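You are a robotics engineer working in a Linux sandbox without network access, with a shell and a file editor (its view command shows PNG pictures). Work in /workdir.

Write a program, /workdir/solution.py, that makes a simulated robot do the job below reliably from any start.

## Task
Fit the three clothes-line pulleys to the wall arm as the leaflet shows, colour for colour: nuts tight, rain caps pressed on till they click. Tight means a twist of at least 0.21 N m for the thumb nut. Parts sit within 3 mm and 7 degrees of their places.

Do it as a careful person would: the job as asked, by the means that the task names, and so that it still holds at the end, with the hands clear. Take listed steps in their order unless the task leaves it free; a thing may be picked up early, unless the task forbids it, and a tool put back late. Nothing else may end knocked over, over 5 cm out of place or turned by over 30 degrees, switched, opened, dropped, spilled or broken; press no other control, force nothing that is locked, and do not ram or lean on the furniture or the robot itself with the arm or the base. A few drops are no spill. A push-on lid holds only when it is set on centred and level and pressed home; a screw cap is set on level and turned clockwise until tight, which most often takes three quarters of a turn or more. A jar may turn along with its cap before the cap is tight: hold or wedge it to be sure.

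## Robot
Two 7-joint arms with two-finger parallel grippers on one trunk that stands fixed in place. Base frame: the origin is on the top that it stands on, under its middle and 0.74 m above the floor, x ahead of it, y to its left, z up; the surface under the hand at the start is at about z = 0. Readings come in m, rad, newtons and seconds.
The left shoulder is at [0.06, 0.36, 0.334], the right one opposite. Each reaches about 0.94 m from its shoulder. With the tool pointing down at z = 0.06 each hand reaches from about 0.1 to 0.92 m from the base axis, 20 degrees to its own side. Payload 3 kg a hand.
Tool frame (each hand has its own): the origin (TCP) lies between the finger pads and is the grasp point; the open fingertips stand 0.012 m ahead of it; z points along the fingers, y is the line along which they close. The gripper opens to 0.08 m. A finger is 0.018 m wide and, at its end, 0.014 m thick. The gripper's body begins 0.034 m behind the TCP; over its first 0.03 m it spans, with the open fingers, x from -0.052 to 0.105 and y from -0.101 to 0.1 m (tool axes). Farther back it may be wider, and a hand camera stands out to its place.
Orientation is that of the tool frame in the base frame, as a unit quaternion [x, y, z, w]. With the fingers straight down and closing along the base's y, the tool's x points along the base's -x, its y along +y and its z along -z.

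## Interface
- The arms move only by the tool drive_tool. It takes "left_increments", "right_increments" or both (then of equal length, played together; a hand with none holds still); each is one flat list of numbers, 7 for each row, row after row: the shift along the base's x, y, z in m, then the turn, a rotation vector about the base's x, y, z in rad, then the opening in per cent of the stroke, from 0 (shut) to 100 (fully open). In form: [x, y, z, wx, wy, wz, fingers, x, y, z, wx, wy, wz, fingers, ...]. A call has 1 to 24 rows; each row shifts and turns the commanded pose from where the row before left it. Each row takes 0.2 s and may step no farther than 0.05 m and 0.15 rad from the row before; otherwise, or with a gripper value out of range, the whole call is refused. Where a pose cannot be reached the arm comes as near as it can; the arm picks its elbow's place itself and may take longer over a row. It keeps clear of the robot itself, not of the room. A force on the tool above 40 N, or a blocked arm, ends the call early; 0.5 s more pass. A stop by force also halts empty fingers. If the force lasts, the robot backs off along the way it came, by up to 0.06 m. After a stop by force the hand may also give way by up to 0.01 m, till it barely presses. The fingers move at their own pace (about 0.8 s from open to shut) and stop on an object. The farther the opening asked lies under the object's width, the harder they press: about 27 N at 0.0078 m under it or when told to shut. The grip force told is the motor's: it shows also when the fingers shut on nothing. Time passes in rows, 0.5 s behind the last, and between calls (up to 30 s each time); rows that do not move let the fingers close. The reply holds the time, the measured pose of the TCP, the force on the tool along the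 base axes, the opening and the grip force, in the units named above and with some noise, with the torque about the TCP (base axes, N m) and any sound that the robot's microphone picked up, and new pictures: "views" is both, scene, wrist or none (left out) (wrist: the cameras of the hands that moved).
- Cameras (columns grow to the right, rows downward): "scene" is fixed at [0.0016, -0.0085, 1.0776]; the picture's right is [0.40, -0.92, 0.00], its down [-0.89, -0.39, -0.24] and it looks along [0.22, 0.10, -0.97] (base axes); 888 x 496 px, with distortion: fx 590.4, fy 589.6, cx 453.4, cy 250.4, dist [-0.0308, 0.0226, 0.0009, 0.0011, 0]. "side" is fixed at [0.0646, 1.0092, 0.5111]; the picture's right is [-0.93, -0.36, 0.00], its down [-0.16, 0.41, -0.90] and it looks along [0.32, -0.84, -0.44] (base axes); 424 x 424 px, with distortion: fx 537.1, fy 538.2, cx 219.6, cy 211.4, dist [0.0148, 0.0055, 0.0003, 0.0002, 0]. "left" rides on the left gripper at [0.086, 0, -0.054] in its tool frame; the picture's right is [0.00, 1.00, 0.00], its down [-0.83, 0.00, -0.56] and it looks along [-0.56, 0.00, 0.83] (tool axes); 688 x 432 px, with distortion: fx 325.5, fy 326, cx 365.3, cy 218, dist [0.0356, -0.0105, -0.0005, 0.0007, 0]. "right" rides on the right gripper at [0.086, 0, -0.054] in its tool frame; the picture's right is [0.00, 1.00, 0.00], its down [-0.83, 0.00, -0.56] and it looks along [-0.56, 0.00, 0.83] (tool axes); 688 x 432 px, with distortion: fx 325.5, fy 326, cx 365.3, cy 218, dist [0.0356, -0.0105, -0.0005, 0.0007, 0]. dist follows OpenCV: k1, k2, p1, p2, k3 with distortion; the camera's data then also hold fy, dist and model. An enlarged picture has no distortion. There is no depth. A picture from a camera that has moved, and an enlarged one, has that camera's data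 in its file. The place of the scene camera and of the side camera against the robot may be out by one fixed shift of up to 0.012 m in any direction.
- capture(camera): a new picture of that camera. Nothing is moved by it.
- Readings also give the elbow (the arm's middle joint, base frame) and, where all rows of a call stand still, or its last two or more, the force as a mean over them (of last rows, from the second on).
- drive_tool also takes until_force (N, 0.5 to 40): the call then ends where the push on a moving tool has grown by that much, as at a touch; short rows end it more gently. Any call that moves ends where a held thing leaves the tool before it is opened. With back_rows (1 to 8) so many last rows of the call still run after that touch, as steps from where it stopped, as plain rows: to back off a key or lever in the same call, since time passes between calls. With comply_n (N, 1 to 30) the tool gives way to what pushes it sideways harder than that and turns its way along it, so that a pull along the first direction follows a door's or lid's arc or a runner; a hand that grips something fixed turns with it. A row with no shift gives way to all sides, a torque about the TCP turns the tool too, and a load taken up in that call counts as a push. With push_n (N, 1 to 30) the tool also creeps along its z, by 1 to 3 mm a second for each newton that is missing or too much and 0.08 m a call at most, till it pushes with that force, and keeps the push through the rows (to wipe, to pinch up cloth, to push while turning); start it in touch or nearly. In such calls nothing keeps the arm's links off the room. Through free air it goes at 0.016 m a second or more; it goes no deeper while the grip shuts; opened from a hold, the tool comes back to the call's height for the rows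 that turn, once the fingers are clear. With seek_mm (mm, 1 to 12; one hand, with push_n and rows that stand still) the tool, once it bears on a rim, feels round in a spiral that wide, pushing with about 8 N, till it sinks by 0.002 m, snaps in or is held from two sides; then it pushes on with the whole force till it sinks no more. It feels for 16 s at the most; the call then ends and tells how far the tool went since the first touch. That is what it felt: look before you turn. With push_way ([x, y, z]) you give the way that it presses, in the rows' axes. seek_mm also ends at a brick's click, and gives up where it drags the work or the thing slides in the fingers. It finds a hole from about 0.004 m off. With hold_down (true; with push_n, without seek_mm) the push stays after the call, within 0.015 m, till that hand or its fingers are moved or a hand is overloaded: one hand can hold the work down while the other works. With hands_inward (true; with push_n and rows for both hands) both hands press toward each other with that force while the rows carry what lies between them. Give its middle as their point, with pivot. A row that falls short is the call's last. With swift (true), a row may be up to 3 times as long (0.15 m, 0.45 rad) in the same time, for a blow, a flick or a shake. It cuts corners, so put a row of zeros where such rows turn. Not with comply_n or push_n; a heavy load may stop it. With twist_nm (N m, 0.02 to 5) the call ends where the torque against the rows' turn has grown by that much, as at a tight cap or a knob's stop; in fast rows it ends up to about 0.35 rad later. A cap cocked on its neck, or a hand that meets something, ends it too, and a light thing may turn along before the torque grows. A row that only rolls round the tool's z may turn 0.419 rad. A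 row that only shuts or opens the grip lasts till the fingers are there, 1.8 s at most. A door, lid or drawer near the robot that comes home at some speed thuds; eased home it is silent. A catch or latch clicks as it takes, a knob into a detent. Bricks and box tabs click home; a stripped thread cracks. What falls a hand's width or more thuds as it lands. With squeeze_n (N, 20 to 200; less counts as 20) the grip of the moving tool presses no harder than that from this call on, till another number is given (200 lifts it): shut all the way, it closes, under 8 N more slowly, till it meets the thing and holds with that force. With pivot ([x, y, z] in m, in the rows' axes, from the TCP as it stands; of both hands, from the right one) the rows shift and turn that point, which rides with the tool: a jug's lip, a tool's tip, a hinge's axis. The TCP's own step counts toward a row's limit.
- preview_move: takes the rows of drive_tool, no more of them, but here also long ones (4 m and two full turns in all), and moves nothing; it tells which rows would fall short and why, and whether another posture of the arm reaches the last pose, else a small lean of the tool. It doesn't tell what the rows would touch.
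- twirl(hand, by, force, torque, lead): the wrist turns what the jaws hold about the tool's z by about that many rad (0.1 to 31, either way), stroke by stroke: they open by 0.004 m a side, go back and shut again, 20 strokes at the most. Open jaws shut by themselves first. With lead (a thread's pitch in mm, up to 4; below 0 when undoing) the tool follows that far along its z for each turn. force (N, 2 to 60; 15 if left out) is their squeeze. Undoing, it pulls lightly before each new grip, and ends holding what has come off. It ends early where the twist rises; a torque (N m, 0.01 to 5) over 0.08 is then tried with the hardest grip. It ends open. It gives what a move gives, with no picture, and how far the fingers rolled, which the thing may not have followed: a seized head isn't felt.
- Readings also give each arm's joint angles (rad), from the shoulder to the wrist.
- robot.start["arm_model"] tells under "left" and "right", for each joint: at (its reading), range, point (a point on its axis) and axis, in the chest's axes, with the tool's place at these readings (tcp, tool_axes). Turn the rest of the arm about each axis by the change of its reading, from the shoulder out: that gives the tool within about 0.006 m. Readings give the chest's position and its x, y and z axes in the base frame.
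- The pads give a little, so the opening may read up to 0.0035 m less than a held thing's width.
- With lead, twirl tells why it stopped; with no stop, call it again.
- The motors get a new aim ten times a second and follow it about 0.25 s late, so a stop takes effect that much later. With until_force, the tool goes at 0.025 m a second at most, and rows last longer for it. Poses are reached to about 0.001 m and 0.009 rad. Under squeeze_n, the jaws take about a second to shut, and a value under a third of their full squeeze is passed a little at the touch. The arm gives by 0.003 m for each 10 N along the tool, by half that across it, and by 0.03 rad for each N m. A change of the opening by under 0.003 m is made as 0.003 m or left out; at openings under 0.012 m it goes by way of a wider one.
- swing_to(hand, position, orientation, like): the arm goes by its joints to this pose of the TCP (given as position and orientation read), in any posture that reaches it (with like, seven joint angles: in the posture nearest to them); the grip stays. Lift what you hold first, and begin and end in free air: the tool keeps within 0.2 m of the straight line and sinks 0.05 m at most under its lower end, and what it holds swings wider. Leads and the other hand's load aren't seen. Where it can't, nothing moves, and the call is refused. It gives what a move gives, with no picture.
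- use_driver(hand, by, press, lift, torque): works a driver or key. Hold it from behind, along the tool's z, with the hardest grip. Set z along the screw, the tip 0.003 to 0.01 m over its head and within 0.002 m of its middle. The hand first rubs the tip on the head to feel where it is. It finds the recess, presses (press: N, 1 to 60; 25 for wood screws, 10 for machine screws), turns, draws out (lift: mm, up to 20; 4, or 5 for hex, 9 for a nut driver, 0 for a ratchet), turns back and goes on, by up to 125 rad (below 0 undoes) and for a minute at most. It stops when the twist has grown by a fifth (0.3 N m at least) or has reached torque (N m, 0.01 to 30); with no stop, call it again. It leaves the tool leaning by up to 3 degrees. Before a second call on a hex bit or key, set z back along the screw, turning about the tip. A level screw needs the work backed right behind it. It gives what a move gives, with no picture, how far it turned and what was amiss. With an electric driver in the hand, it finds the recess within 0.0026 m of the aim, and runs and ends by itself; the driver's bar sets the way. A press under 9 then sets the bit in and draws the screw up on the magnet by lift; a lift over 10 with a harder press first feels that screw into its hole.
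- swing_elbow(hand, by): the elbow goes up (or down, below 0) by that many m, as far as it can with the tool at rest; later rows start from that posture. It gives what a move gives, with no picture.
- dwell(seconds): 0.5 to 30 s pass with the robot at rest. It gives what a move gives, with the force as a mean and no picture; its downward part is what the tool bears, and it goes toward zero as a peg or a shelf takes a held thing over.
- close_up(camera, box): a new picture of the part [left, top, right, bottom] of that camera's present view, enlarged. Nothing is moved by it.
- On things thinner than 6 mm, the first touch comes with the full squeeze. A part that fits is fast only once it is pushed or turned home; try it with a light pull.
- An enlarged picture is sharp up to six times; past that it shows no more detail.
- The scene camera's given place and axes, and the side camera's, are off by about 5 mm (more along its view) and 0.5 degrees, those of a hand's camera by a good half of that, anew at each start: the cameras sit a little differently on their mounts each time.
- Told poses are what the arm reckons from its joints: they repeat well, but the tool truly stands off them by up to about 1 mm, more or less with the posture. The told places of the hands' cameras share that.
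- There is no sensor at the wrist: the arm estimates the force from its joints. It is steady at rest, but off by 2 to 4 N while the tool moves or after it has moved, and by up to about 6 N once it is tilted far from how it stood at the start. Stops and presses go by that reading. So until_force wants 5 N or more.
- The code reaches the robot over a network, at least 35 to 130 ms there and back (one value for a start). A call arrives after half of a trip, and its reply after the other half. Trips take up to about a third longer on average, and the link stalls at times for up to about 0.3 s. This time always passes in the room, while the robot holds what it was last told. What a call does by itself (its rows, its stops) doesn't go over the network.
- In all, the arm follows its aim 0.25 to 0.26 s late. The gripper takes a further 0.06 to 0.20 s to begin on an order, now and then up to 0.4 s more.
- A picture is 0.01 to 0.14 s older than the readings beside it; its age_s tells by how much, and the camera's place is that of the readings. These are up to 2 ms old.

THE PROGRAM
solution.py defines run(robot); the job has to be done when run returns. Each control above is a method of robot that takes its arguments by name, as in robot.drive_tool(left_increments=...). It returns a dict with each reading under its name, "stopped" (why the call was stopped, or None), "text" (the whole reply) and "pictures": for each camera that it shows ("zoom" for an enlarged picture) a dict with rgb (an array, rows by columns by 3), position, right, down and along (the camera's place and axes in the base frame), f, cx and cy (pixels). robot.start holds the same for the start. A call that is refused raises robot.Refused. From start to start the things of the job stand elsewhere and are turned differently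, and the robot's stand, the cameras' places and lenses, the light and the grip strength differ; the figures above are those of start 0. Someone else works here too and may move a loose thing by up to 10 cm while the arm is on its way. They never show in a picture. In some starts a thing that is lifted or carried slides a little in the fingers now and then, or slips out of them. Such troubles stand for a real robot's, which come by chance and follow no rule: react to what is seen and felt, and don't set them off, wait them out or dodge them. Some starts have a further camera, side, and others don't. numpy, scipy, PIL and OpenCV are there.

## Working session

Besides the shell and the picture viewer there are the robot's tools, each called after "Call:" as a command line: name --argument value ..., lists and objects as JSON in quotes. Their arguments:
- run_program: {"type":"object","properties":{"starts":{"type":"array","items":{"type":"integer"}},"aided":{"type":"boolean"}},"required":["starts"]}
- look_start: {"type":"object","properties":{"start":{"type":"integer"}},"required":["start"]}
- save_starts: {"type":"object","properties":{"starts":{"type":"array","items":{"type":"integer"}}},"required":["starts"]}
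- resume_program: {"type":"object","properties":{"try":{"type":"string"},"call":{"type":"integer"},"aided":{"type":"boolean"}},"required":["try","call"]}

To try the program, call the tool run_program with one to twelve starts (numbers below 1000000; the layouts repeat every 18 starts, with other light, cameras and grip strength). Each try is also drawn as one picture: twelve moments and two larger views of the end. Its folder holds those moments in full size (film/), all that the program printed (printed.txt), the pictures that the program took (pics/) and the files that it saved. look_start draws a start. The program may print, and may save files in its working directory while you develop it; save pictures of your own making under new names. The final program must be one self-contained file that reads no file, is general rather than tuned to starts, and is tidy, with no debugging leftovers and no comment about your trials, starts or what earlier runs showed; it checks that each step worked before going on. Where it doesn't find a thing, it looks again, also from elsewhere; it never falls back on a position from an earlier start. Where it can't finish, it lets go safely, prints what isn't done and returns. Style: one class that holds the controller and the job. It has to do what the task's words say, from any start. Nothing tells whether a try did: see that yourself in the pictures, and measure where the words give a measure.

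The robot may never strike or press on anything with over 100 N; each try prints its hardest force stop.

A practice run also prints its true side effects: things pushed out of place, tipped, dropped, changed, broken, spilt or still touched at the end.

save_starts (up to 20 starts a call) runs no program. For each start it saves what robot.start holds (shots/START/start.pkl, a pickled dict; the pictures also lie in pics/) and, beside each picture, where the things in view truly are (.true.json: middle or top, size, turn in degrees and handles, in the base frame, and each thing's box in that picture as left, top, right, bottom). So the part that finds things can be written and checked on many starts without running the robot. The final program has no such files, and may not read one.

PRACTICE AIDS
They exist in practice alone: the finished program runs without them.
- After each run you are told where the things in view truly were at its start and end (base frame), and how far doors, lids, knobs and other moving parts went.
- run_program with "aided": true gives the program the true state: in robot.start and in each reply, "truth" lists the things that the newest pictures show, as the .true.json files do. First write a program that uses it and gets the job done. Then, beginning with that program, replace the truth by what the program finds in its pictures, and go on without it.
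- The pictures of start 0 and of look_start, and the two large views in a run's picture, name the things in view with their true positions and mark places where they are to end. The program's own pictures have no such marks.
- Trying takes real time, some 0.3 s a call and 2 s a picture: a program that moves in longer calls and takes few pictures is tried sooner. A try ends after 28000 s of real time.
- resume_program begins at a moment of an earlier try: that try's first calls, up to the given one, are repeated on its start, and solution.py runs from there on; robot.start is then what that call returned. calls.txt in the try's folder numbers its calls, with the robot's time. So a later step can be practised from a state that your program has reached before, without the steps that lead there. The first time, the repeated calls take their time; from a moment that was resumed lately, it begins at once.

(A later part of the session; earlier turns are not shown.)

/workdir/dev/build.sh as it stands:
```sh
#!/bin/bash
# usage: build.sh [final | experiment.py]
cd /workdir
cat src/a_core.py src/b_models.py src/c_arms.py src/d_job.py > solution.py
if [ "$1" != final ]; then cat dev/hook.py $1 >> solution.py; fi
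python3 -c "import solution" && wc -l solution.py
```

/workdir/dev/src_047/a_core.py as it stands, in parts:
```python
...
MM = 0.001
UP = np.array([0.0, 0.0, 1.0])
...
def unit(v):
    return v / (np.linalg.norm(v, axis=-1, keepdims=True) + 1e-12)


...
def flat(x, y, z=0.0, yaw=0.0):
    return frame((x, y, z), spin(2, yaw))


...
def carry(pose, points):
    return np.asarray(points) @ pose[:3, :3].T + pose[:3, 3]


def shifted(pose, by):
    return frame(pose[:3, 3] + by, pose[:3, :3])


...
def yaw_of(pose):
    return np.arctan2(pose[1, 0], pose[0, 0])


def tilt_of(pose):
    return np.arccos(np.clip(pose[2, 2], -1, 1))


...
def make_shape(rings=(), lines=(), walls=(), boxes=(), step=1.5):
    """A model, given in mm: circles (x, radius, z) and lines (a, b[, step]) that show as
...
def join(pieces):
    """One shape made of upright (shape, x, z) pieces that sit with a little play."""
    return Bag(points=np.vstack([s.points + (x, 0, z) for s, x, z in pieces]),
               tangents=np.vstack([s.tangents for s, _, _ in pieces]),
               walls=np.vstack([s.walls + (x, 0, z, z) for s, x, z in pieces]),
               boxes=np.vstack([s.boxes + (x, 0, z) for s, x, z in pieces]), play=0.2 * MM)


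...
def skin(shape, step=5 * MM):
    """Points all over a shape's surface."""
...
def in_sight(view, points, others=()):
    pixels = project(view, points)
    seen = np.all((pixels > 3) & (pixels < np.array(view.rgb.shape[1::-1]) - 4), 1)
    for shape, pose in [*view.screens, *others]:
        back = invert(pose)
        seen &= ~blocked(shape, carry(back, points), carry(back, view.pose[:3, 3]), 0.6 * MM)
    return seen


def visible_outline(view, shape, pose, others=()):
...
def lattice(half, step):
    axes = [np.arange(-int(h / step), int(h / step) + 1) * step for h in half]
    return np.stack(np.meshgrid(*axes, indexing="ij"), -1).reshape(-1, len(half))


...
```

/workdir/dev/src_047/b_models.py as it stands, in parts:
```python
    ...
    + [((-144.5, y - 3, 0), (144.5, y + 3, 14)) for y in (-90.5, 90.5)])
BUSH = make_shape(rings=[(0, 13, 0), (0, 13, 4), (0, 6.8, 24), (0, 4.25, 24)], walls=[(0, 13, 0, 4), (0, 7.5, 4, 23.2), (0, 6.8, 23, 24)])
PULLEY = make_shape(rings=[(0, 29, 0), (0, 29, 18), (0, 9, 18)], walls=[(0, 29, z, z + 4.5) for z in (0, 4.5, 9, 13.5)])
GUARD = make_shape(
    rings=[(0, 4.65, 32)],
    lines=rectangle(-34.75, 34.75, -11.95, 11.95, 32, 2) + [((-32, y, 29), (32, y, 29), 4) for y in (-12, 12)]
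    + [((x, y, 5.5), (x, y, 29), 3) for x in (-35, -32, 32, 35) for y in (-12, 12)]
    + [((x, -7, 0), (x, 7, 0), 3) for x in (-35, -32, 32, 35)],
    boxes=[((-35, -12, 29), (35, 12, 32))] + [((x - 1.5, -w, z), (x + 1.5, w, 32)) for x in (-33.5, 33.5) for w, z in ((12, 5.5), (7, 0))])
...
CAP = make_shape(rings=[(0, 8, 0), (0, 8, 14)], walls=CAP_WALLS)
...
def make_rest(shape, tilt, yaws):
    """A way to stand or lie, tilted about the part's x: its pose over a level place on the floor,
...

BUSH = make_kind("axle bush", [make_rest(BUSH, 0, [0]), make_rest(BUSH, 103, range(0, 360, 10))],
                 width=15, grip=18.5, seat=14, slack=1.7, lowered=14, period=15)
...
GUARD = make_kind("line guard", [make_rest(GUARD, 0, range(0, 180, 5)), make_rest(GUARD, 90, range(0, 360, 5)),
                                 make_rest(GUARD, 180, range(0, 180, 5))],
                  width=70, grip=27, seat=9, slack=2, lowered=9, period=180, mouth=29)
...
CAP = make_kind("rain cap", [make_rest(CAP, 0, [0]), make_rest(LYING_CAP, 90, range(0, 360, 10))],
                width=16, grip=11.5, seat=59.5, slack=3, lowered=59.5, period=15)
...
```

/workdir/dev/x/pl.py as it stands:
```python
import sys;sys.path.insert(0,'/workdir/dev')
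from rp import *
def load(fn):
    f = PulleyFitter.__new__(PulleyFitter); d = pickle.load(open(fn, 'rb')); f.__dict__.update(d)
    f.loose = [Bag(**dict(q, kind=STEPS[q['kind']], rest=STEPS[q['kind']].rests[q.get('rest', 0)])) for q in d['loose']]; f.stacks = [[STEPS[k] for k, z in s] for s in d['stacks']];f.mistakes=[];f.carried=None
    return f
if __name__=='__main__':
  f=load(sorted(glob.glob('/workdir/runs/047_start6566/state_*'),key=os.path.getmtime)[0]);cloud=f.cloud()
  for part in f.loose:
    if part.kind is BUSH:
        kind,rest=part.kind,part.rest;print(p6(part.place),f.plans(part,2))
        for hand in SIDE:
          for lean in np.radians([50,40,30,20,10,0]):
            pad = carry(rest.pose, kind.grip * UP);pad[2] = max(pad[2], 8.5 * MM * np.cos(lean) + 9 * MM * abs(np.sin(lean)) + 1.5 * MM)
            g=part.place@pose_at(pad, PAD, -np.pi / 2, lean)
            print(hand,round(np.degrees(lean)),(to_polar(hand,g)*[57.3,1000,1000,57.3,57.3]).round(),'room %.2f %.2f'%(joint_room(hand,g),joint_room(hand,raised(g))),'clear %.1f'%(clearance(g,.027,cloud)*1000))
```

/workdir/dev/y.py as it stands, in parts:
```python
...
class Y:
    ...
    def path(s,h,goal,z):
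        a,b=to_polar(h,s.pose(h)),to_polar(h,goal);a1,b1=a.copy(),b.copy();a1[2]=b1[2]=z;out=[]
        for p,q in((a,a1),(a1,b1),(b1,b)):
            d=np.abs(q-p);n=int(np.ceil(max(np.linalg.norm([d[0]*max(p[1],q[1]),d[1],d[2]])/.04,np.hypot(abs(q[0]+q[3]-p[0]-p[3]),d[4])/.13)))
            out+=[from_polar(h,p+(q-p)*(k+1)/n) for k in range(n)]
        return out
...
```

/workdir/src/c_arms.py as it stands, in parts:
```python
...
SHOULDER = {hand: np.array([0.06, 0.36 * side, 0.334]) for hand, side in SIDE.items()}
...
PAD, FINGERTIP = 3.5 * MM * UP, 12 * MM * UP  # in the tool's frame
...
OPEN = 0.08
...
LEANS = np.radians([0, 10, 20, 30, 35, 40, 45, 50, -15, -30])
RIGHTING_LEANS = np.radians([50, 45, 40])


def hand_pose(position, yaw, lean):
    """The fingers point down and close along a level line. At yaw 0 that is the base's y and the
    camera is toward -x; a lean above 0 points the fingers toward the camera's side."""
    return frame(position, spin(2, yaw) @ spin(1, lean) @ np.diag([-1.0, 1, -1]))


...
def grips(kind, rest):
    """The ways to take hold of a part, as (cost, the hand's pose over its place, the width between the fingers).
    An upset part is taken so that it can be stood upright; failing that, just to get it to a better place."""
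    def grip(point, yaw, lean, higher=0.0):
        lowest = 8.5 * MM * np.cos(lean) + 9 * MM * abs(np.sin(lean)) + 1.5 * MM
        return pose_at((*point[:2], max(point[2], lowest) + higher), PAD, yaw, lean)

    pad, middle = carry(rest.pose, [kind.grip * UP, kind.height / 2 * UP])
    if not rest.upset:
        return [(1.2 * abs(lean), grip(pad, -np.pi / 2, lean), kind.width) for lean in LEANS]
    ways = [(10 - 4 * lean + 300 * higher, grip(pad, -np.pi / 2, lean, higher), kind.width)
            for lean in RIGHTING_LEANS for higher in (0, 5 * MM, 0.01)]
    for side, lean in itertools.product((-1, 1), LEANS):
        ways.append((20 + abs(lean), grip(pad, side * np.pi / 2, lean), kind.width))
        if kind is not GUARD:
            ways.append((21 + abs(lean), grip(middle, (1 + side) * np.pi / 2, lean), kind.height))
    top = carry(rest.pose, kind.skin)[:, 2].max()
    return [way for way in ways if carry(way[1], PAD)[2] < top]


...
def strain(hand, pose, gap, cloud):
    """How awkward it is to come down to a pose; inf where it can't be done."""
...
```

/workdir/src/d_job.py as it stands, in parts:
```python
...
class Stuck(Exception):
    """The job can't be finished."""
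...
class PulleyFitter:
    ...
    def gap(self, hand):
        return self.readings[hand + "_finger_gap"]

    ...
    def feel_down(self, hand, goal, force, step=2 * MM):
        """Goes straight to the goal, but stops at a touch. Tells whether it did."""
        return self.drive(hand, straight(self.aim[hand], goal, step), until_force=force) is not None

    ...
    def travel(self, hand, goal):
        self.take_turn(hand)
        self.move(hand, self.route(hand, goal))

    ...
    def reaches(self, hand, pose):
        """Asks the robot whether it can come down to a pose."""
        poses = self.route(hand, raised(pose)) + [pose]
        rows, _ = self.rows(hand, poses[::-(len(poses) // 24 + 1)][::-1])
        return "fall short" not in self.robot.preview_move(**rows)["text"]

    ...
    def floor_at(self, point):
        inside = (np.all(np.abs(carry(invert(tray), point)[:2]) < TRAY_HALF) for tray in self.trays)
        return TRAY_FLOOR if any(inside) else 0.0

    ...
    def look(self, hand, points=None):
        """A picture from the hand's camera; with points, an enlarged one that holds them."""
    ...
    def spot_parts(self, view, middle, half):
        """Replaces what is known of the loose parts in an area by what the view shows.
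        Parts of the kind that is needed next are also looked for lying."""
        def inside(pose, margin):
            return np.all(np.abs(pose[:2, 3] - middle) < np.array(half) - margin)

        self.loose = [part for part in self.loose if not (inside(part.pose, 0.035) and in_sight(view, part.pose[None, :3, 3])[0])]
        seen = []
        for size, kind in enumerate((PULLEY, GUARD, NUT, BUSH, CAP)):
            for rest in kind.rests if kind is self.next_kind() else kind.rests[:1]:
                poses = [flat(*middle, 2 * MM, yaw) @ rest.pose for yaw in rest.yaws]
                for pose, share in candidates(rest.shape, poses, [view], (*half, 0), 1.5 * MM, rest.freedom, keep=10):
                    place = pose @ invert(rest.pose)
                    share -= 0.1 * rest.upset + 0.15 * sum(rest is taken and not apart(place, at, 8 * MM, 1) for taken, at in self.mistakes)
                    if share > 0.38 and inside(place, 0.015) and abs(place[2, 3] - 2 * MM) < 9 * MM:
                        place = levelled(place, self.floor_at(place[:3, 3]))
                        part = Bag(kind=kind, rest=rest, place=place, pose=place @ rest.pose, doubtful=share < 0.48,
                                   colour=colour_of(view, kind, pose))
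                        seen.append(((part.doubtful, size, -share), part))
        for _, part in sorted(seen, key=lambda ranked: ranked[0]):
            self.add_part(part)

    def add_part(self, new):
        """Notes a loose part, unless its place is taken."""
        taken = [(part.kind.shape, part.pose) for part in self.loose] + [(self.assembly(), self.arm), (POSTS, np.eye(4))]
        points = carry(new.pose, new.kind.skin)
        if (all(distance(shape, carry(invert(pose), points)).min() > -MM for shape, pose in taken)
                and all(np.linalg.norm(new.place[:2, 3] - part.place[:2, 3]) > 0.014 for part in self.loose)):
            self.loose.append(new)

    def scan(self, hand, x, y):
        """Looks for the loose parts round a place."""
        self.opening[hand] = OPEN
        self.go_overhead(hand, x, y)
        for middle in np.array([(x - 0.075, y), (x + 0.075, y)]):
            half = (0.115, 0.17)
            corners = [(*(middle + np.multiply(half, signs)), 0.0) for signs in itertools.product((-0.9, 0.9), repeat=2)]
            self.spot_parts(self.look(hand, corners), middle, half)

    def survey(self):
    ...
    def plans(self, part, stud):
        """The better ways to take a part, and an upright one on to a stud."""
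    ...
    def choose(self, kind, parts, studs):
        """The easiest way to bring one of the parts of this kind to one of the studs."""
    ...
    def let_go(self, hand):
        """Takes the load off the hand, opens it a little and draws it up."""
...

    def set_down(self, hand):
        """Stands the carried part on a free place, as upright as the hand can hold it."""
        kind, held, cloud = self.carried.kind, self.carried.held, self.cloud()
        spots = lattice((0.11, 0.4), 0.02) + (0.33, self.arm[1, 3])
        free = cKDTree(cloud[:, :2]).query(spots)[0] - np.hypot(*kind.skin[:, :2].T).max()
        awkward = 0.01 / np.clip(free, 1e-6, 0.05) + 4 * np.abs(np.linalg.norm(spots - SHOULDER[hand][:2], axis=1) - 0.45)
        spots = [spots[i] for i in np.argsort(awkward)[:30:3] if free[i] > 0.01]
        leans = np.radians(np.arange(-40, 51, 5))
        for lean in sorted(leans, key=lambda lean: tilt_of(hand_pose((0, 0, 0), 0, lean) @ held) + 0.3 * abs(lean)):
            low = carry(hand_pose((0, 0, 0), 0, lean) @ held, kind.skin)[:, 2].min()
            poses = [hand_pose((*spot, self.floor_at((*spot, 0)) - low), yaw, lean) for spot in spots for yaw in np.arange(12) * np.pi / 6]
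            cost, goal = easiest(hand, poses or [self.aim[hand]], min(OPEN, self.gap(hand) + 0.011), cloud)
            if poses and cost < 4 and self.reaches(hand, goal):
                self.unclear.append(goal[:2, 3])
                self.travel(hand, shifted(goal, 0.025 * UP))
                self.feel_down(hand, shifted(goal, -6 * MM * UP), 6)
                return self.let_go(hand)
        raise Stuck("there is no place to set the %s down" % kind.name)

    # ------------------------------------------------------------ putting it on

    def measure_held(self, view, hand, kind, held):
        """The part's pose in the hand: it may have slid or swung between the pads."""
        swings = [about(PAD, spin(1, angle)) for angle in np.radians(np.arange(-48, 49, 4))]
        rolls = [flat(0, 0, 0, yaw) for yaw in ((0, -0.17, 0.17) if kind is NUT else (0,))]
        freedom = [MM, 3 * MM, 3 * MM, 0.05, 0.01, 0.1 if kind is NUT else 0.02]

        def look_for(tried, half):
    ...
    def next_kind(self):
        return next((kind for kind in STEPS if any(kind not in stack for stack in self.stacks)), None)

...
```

View /workdir/dev/m.png

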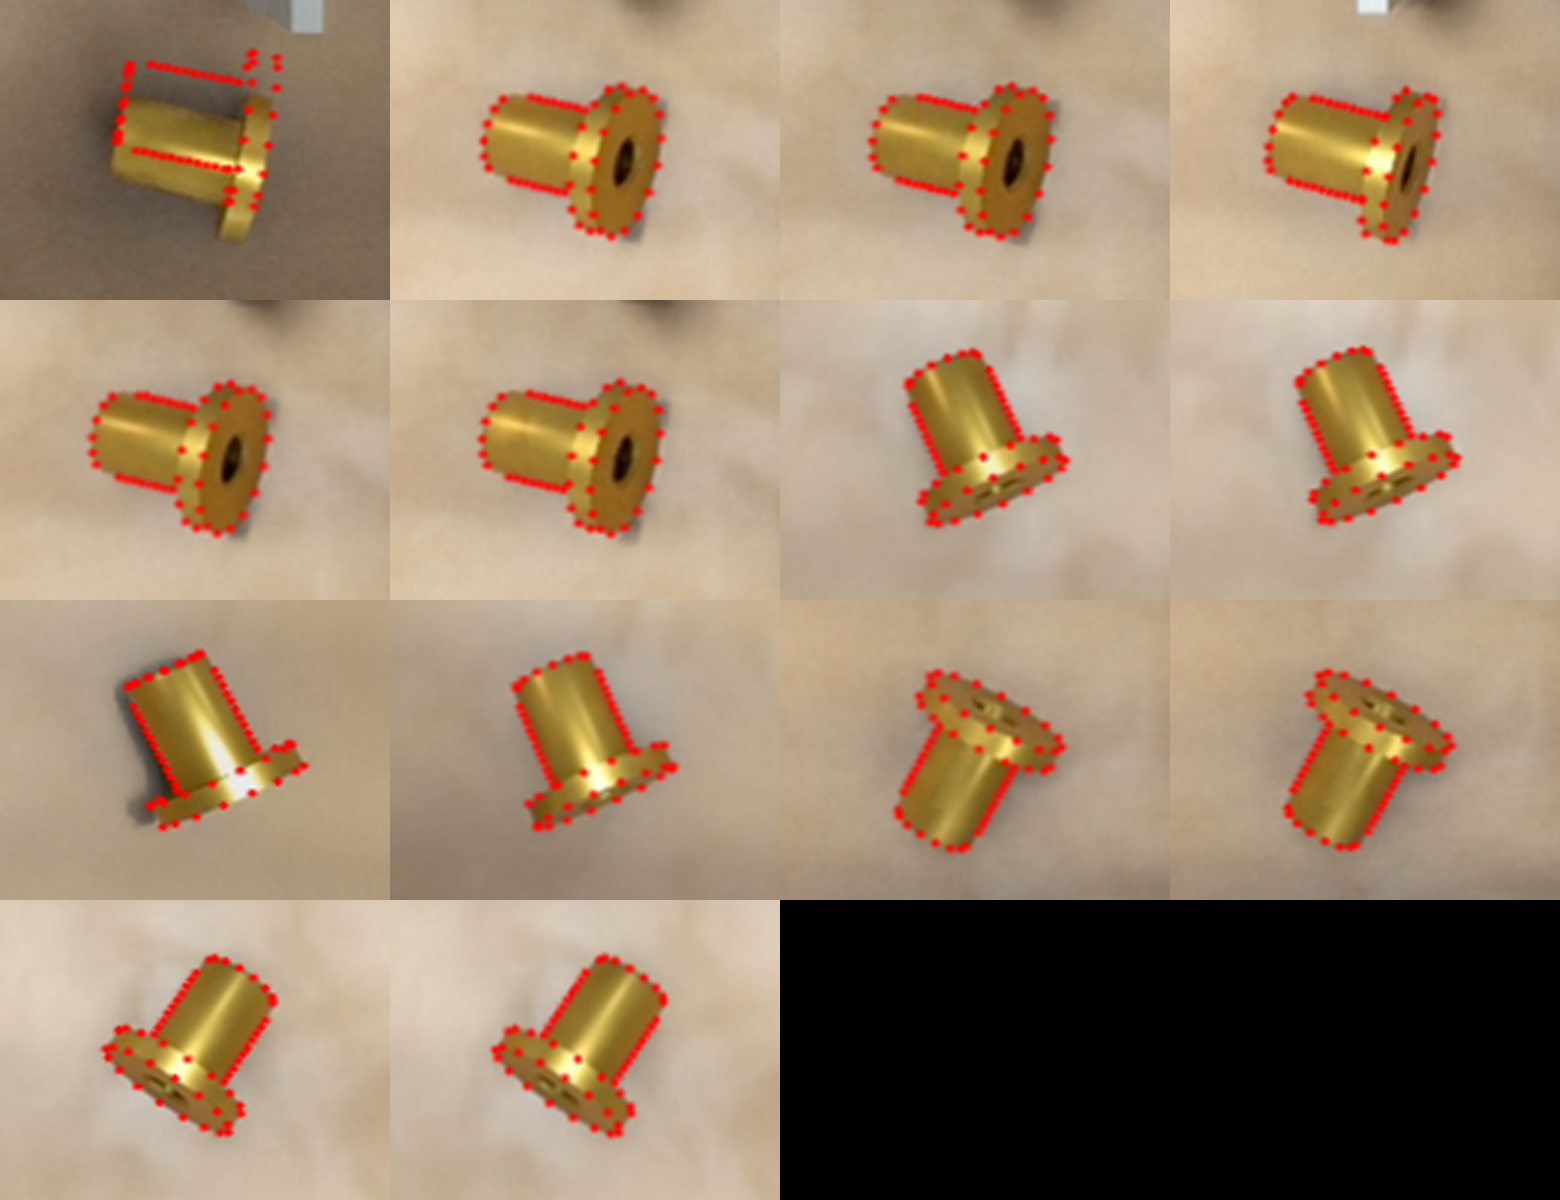

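```bash
cd /workdir; python3 - <<'E'
def sub(f,a,b,n=1):
    s=open(f).read(); assert s.count(a)==n,(f,a,s.count(a)); open(f,'w').write(s.replace(a,b))
J='src/d_job.py';A='src/c_arms.py';M='src/b_models.py'
sub(M,"""BUSH = make_shape(rings=[(0, 13, 0), (0, 13, 4), (0, 6.8, 24), (0, 4.25, 24)], walls=[(0, 13, 0, 4), (0, 7.5, 4, 23.2), (0, 6.8, 23, 24)])
""","""BUSH_RINGS = [(0, 13, 0), (0, 13, 4), (0, 6.8, 24), (0, 4.25, 24)]
BUSH_WALLS = [(0, 13, 0, 4), (0, 7.5, 4, 23.2), (0, 6.8, 23, 24)]
BUSH = make_shape(rings=BUSH_RINGS, walls=BUSH_WALLS)
LYING_BUSH = make_shape(rings=BUSH_RINGS[:3], walls=BUSH_WALLS, step=3)
""")
sub(M,"make_rest(BUSH, 103,","make_rest(LYING_BUSH, 103,")
sub(A,"RIGHTING_LEANS = np.radians([50, 45, 40])\n","")
sub(A,"""    ways = [(10 - 4 * lean + 300 * higher, grip(pad, -np.pi / 2, lean, higher), kind.width)
            for lean in RIGHTING_LEANS for higher in (0, 5 * MM, 0.01)]
    for side, lean in itertools.product((-1, 1), LEANS):
        ways.append((20 + abs(lean), grip(pad, side * np.pi / 2, lean), kind.width))
        if kind is not GUARD:
            ways.append((21 + abs(lean), grip(middle, (1 + side) * np.pi / 2, lean), kind.height))
""","""    ways = []
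    for side, lean in itertools.product((-1, 1), LEANS):
        swing = 0.87 - lean if side > 0 else 0.7 + lean  # how far the hand can then turn it up
        ways += [(37 - 20 * swing + 300 * higher, grip(pad, side * np.pi / 2, lean, higher), kind.width) for higher in (0, 5 * MM, 0.01)]
        if kind is not GUARD:
            ways.append((30 + abs(lean), grip(middle, (1 + side) * np.pi / 2, lean), kind.height))
""")
sub(A,"    return [way for way in ways if carry(way[1], PAD)[2] < top]","    return sorted((way for way in ways if carry(way[1], PAD)[2] < top), key=lambda way: way[0])")
sub(J,'''        """Replaces what is known of the loose parts in an area by what the view shows.
        Parts of the kind that is needed next are also looked for lying."""''','''        """Forgets the loose parts in an area and gives those that the view shows there, each with its rank.
        Parts of the kind that is needed next are also looked for lying."""''')
sub(J,"""        for _, part in sorted(seen, key=lambda ranked: ranked[0]):
            self.add_part(part)

""","""        return seen

""")
sub(J,"""        for middle in np.array([(x - 0.075, y), (x + 0.075, y)]):
            half = (0.115, 0.17)
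            corners = [(*(middle + np.multiply(half, signs)), 0.0) for signs in itertools.product((-0.9, 0.9), repeat=2)]
            self.spot_parts(self.look(hand, corners), middle, half)
""","""        half, seen = (0.115, 0.17), []
        for middle in np.array([(x - 0.075, y), (x + 0.075, y)]):
            corners = [(*(middle + np.multiply(half, signs)), 0.0) for signs in itertools.product((-0.9, 0.9), repeat=2)]
            seen += self.spot_parts(self.look(hand, corners), middle, half)
        for _, part in sorted(seen, key=lambda ranked: ranked[0]):
            self.add_part(part)
""")
s=open(J).read();a=s.index("    def set_down(self, hand):");b=s.index("    # ------------------------------------------------------------ putting it on")
s=s[:a]+'''    def trouble_after(self, kind, pose):
        """How awkward it would be to turn a part upright that is let go in a pose."""
        rest = min(kind.rests, key=lambda rest: abs(tilt_of(rest.pose) - tilt_of(pose)))
        if not rest.upset:
            return 0.0
        x, y, _ = carry(pose, kind.height / 2 * UP)
        place = flat(x, y, self.floor_at((x, y, 0)), np.arctan2(pose[0, 2], -pose[1, 2]) if rest.on_side else yaw_of(pose))
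        part = Bag(kind=kind, rest=rest, place=place, pose=place @ rest.pose, doubtful=False)
        return min((plan.cost for plan in self.plans(part, None)), default=50.0)

    def set_down(self, hand):
        """Stands the carried part on a free place, as upright as the hand can hold it."""
        kind, held, cloud = self.carried.kind, self.carried.held, self.cloud()
        spots = lattice((0.11, 0.4), 0.02) + (0.33, self.arm[1, 3])
        free = cKDTree(cloud[:, :2]).query(spots)[0] - np.hypot(*kind.skin[:, :2].T).max()
        awkward = 0.02 / np.clip(free, 1e-6, 0.1) + 2 * np.abs(np.linalg.norm(spots - SHOULDER[hand][:2], axis=1) - 0.45)
        spots = [spots[i] for i in np.argsort(awkward)[:60:4] if free[i] > 0.01]
        leans = np.radians(np.arange(-40, 51, 5))
        for lean in sorted(leans, key=lambda lean: tilt_of(hand_pose((0, 0, 0), 0, lean) @ held) + 0.3 * abs(lean)):
            low = carry(hand_pose((0, 0, 0), 0, lean) @ held, kind.skin)[:, 2].min()
            poses = [hand_pose((*spot, self.floor_at((*spot, 0)) - low), yaw, lean) for spot in spots for yaw in np.arange(12) * np.pi / 6]
            costs = np.array([strain(hand, pose, min(OPEN, self.gap(hand) + 0.011), cloud) for pose in poses])
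            easy = [i for i in np.argsort(costs)[:40] if costs[i] < 4]
            for i in sorted(easy, key=lambda i: costs[i] + self.trouble_after(kind, poses[i] @ held))[:2]:
                if self.reaches(hand, poses[i]):
                    self.unclear.append(poses[i][:2, 3])
                    self.travel(hand, shifted(poses[i], 0.025 * UP))
                    self.feel_down(hand, shifted(poses[i], -6 * MM * UP), 6)
                    return self.let_go(hand)
        raise Stuck("there is no place to set the %s down" % kind.name)

'''+s[b:]
open(J,'w').write(s)
E
cat > dev/x/mc.py <<'E'
"""Monte Carlo: upset parts at random places; how many moves till upright (geometry only)"""
import sys;sys.path.insert(0,'/workdir/dev');sys.path.insert(0,'/workdir/dev/x')
from pl import *
import time
from multiprocessing import Pool
def one(seed):
    rng=np.random.default_rng(seed);r=sorted(glob.glob('/workdir/runs/036_*'))[seed%12]
    kind,ri=[(BUSH,1),(GUARD,1),(GUARD,2),(CAP,1)][seed//12%4];rest=kind.rests[ri]
    S=[load(s) for s in sorted(glob.glob(r+'/state_*'),key=os.path.getmtime)]
    S=[f for f in S if f.next_kind() is kind];f=S[rng.integers(len(S))]
    p0=[p for p in f.loose if p.kind is kind]
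    if not p0: return None
    p0=p0[0];f.loose.remove(p0) if False else None;f.loose=[p for p in f.loose if p is not p0]
    for _ in range(200):
        xy=p0.place[:2,3]+rng.normal(0,.025,2)+rng.uniform(0,.12)*unit(f.arm[:2,3]-p0.place[:2,3])
        place=flat(*xy,f.floor_at((*xy,0)),rng.uniform(0,6.28))
        if cKDTree(f.cloud()).query(carry(place@rest.pose,kind.skin))[0].min()>.004: break
    f.reaches=lambda h,p:True;f.take_turn=lambda h:None;got=[]
    f.travel=lambda h,g:got.append(shifted(g,-.025*UP));f.feel_down=lambda *a,**k:None;f.let_go=lambda h:None;f.unclear=[]
    o=[];t=time.process_time()
    for _ in range(5):
        part=Bag(kind=kind,rest=rest,place=place,pose=place@rest.pose,doubtful=False,colour=None);f.loose.append(part)
        stud=[s for s,st in enumerate(f.stacks) if kind not in st]
        plan=f.choose(kind,[part],stud);f.loose=[p for p in f.loose if p is not part]
        if plan is None: o.append('NOPLAN@%d,%d'%tuple(place[:2,3]*1000));break
        if not rest.upset: o.append('ok');break
        f.carried=Bag(kind=kind,held=plan.held);f.readings[plan.hand+'_finger_gap']=plan.width
        try: f.set_down(plan.hand)
        except Stuck: o.append('NOPLACE');break
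        pose=got[-1]@plan.held;tl=np.degrees(tilt_of(pose));o.append('c%.0f>%.0f'%(plan.cost,tl))
        crit={BUSH:52,GUARD:17,CAP:40}[kind]
        rest=kind.rests[0] if tl<crit else kind.rests[1] if tl<150 or kind is not GUARD else kind.rests[2]
        x,y,_=carry(pose,kind.height/2*UP);place=flat(x,y,f.floor_at((x,y,0)),np.arctan2(pose[0,2],-pose[1,2]) if rest.on_side else yaw_of(pose))
    return '%s%d %s [%.0fs]'%(kind.name.split()[1],ri,' '.join(o),time.process_time()-t)
if __name__=='__main__':
    for o in Pool(2).map(one,range(int(sys.argv[1]),int(sys.argv[2])),1): print(o)
E
dev/build.sh dev/x/exp.py; time python3 dev/x/mc.py 0 48
```

```text
1489 solution.py
None
bush1 c22>38 ok [3s]
None
bush1 NOPLAN@207,360 [1s]
bush1 NOPLAN@229,460 [0s]
bush1 c30>63 c14>28 ok [8s]
bush1 c28>53 c8>23 ok [8s]
None
bush1 c15>23 ok [2s]
bush1 c34>103 c12>33 ok [13s]
bush1 NOPLAN@269,301 [1s]
bush1 c21>48 ok [3s]
guard1 NOPLAN@267,-22 [0s]
None
guard1 c14>10 ok [1s]
None
guard1 c25>50 c8>5 ok [8s]
guard1 c12>5 ok [2s]
None
guard1 c12>10 ok [1s]
None
guard1 c17>35 c7>5 ok [4s]
guard1 c11>10 ok [2s]
guard1 NOPLAN@271,5 [1s]
guard2 c15>100 c8>10 ok [5s]
guard2 NOPLAN@260,24 [1s]
None
guard2 c16>110 c7>5 ok [12s]
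guard2 c10>100 c7>5 ok [10s]
None
guard2 c13>110 c7>5 ok [15s]
guard2 c17>130 c8>5 ok [9s]
None
None
guard2 c8>105 c8>5 ok [7s]
guard2 c13>110 c8>10 ok [11s]
cap1 c15>25 ok [5s]
cap1 c7>10 ok [5s]
cap1 c23>50 c7>10 ok [13s]
None
cap1 NOPLAN@228,-224 [0s]
cap1 c14>25 ok [5s]
cap1 c8>10 ok [5s]
cap1 c10>10 ok [2s]
cap1 c7>10 ok [6s]
None
cap1 c11>15 ok [4s]
cap1 c9>15 ok [4s]
real	1m32.404s
user	2m51.442s
sys	0m9.290s
```

```bash
cd /workdir; dev/build.sh; cp -r src dev/src_049
```

```text
1485 solution.py
```

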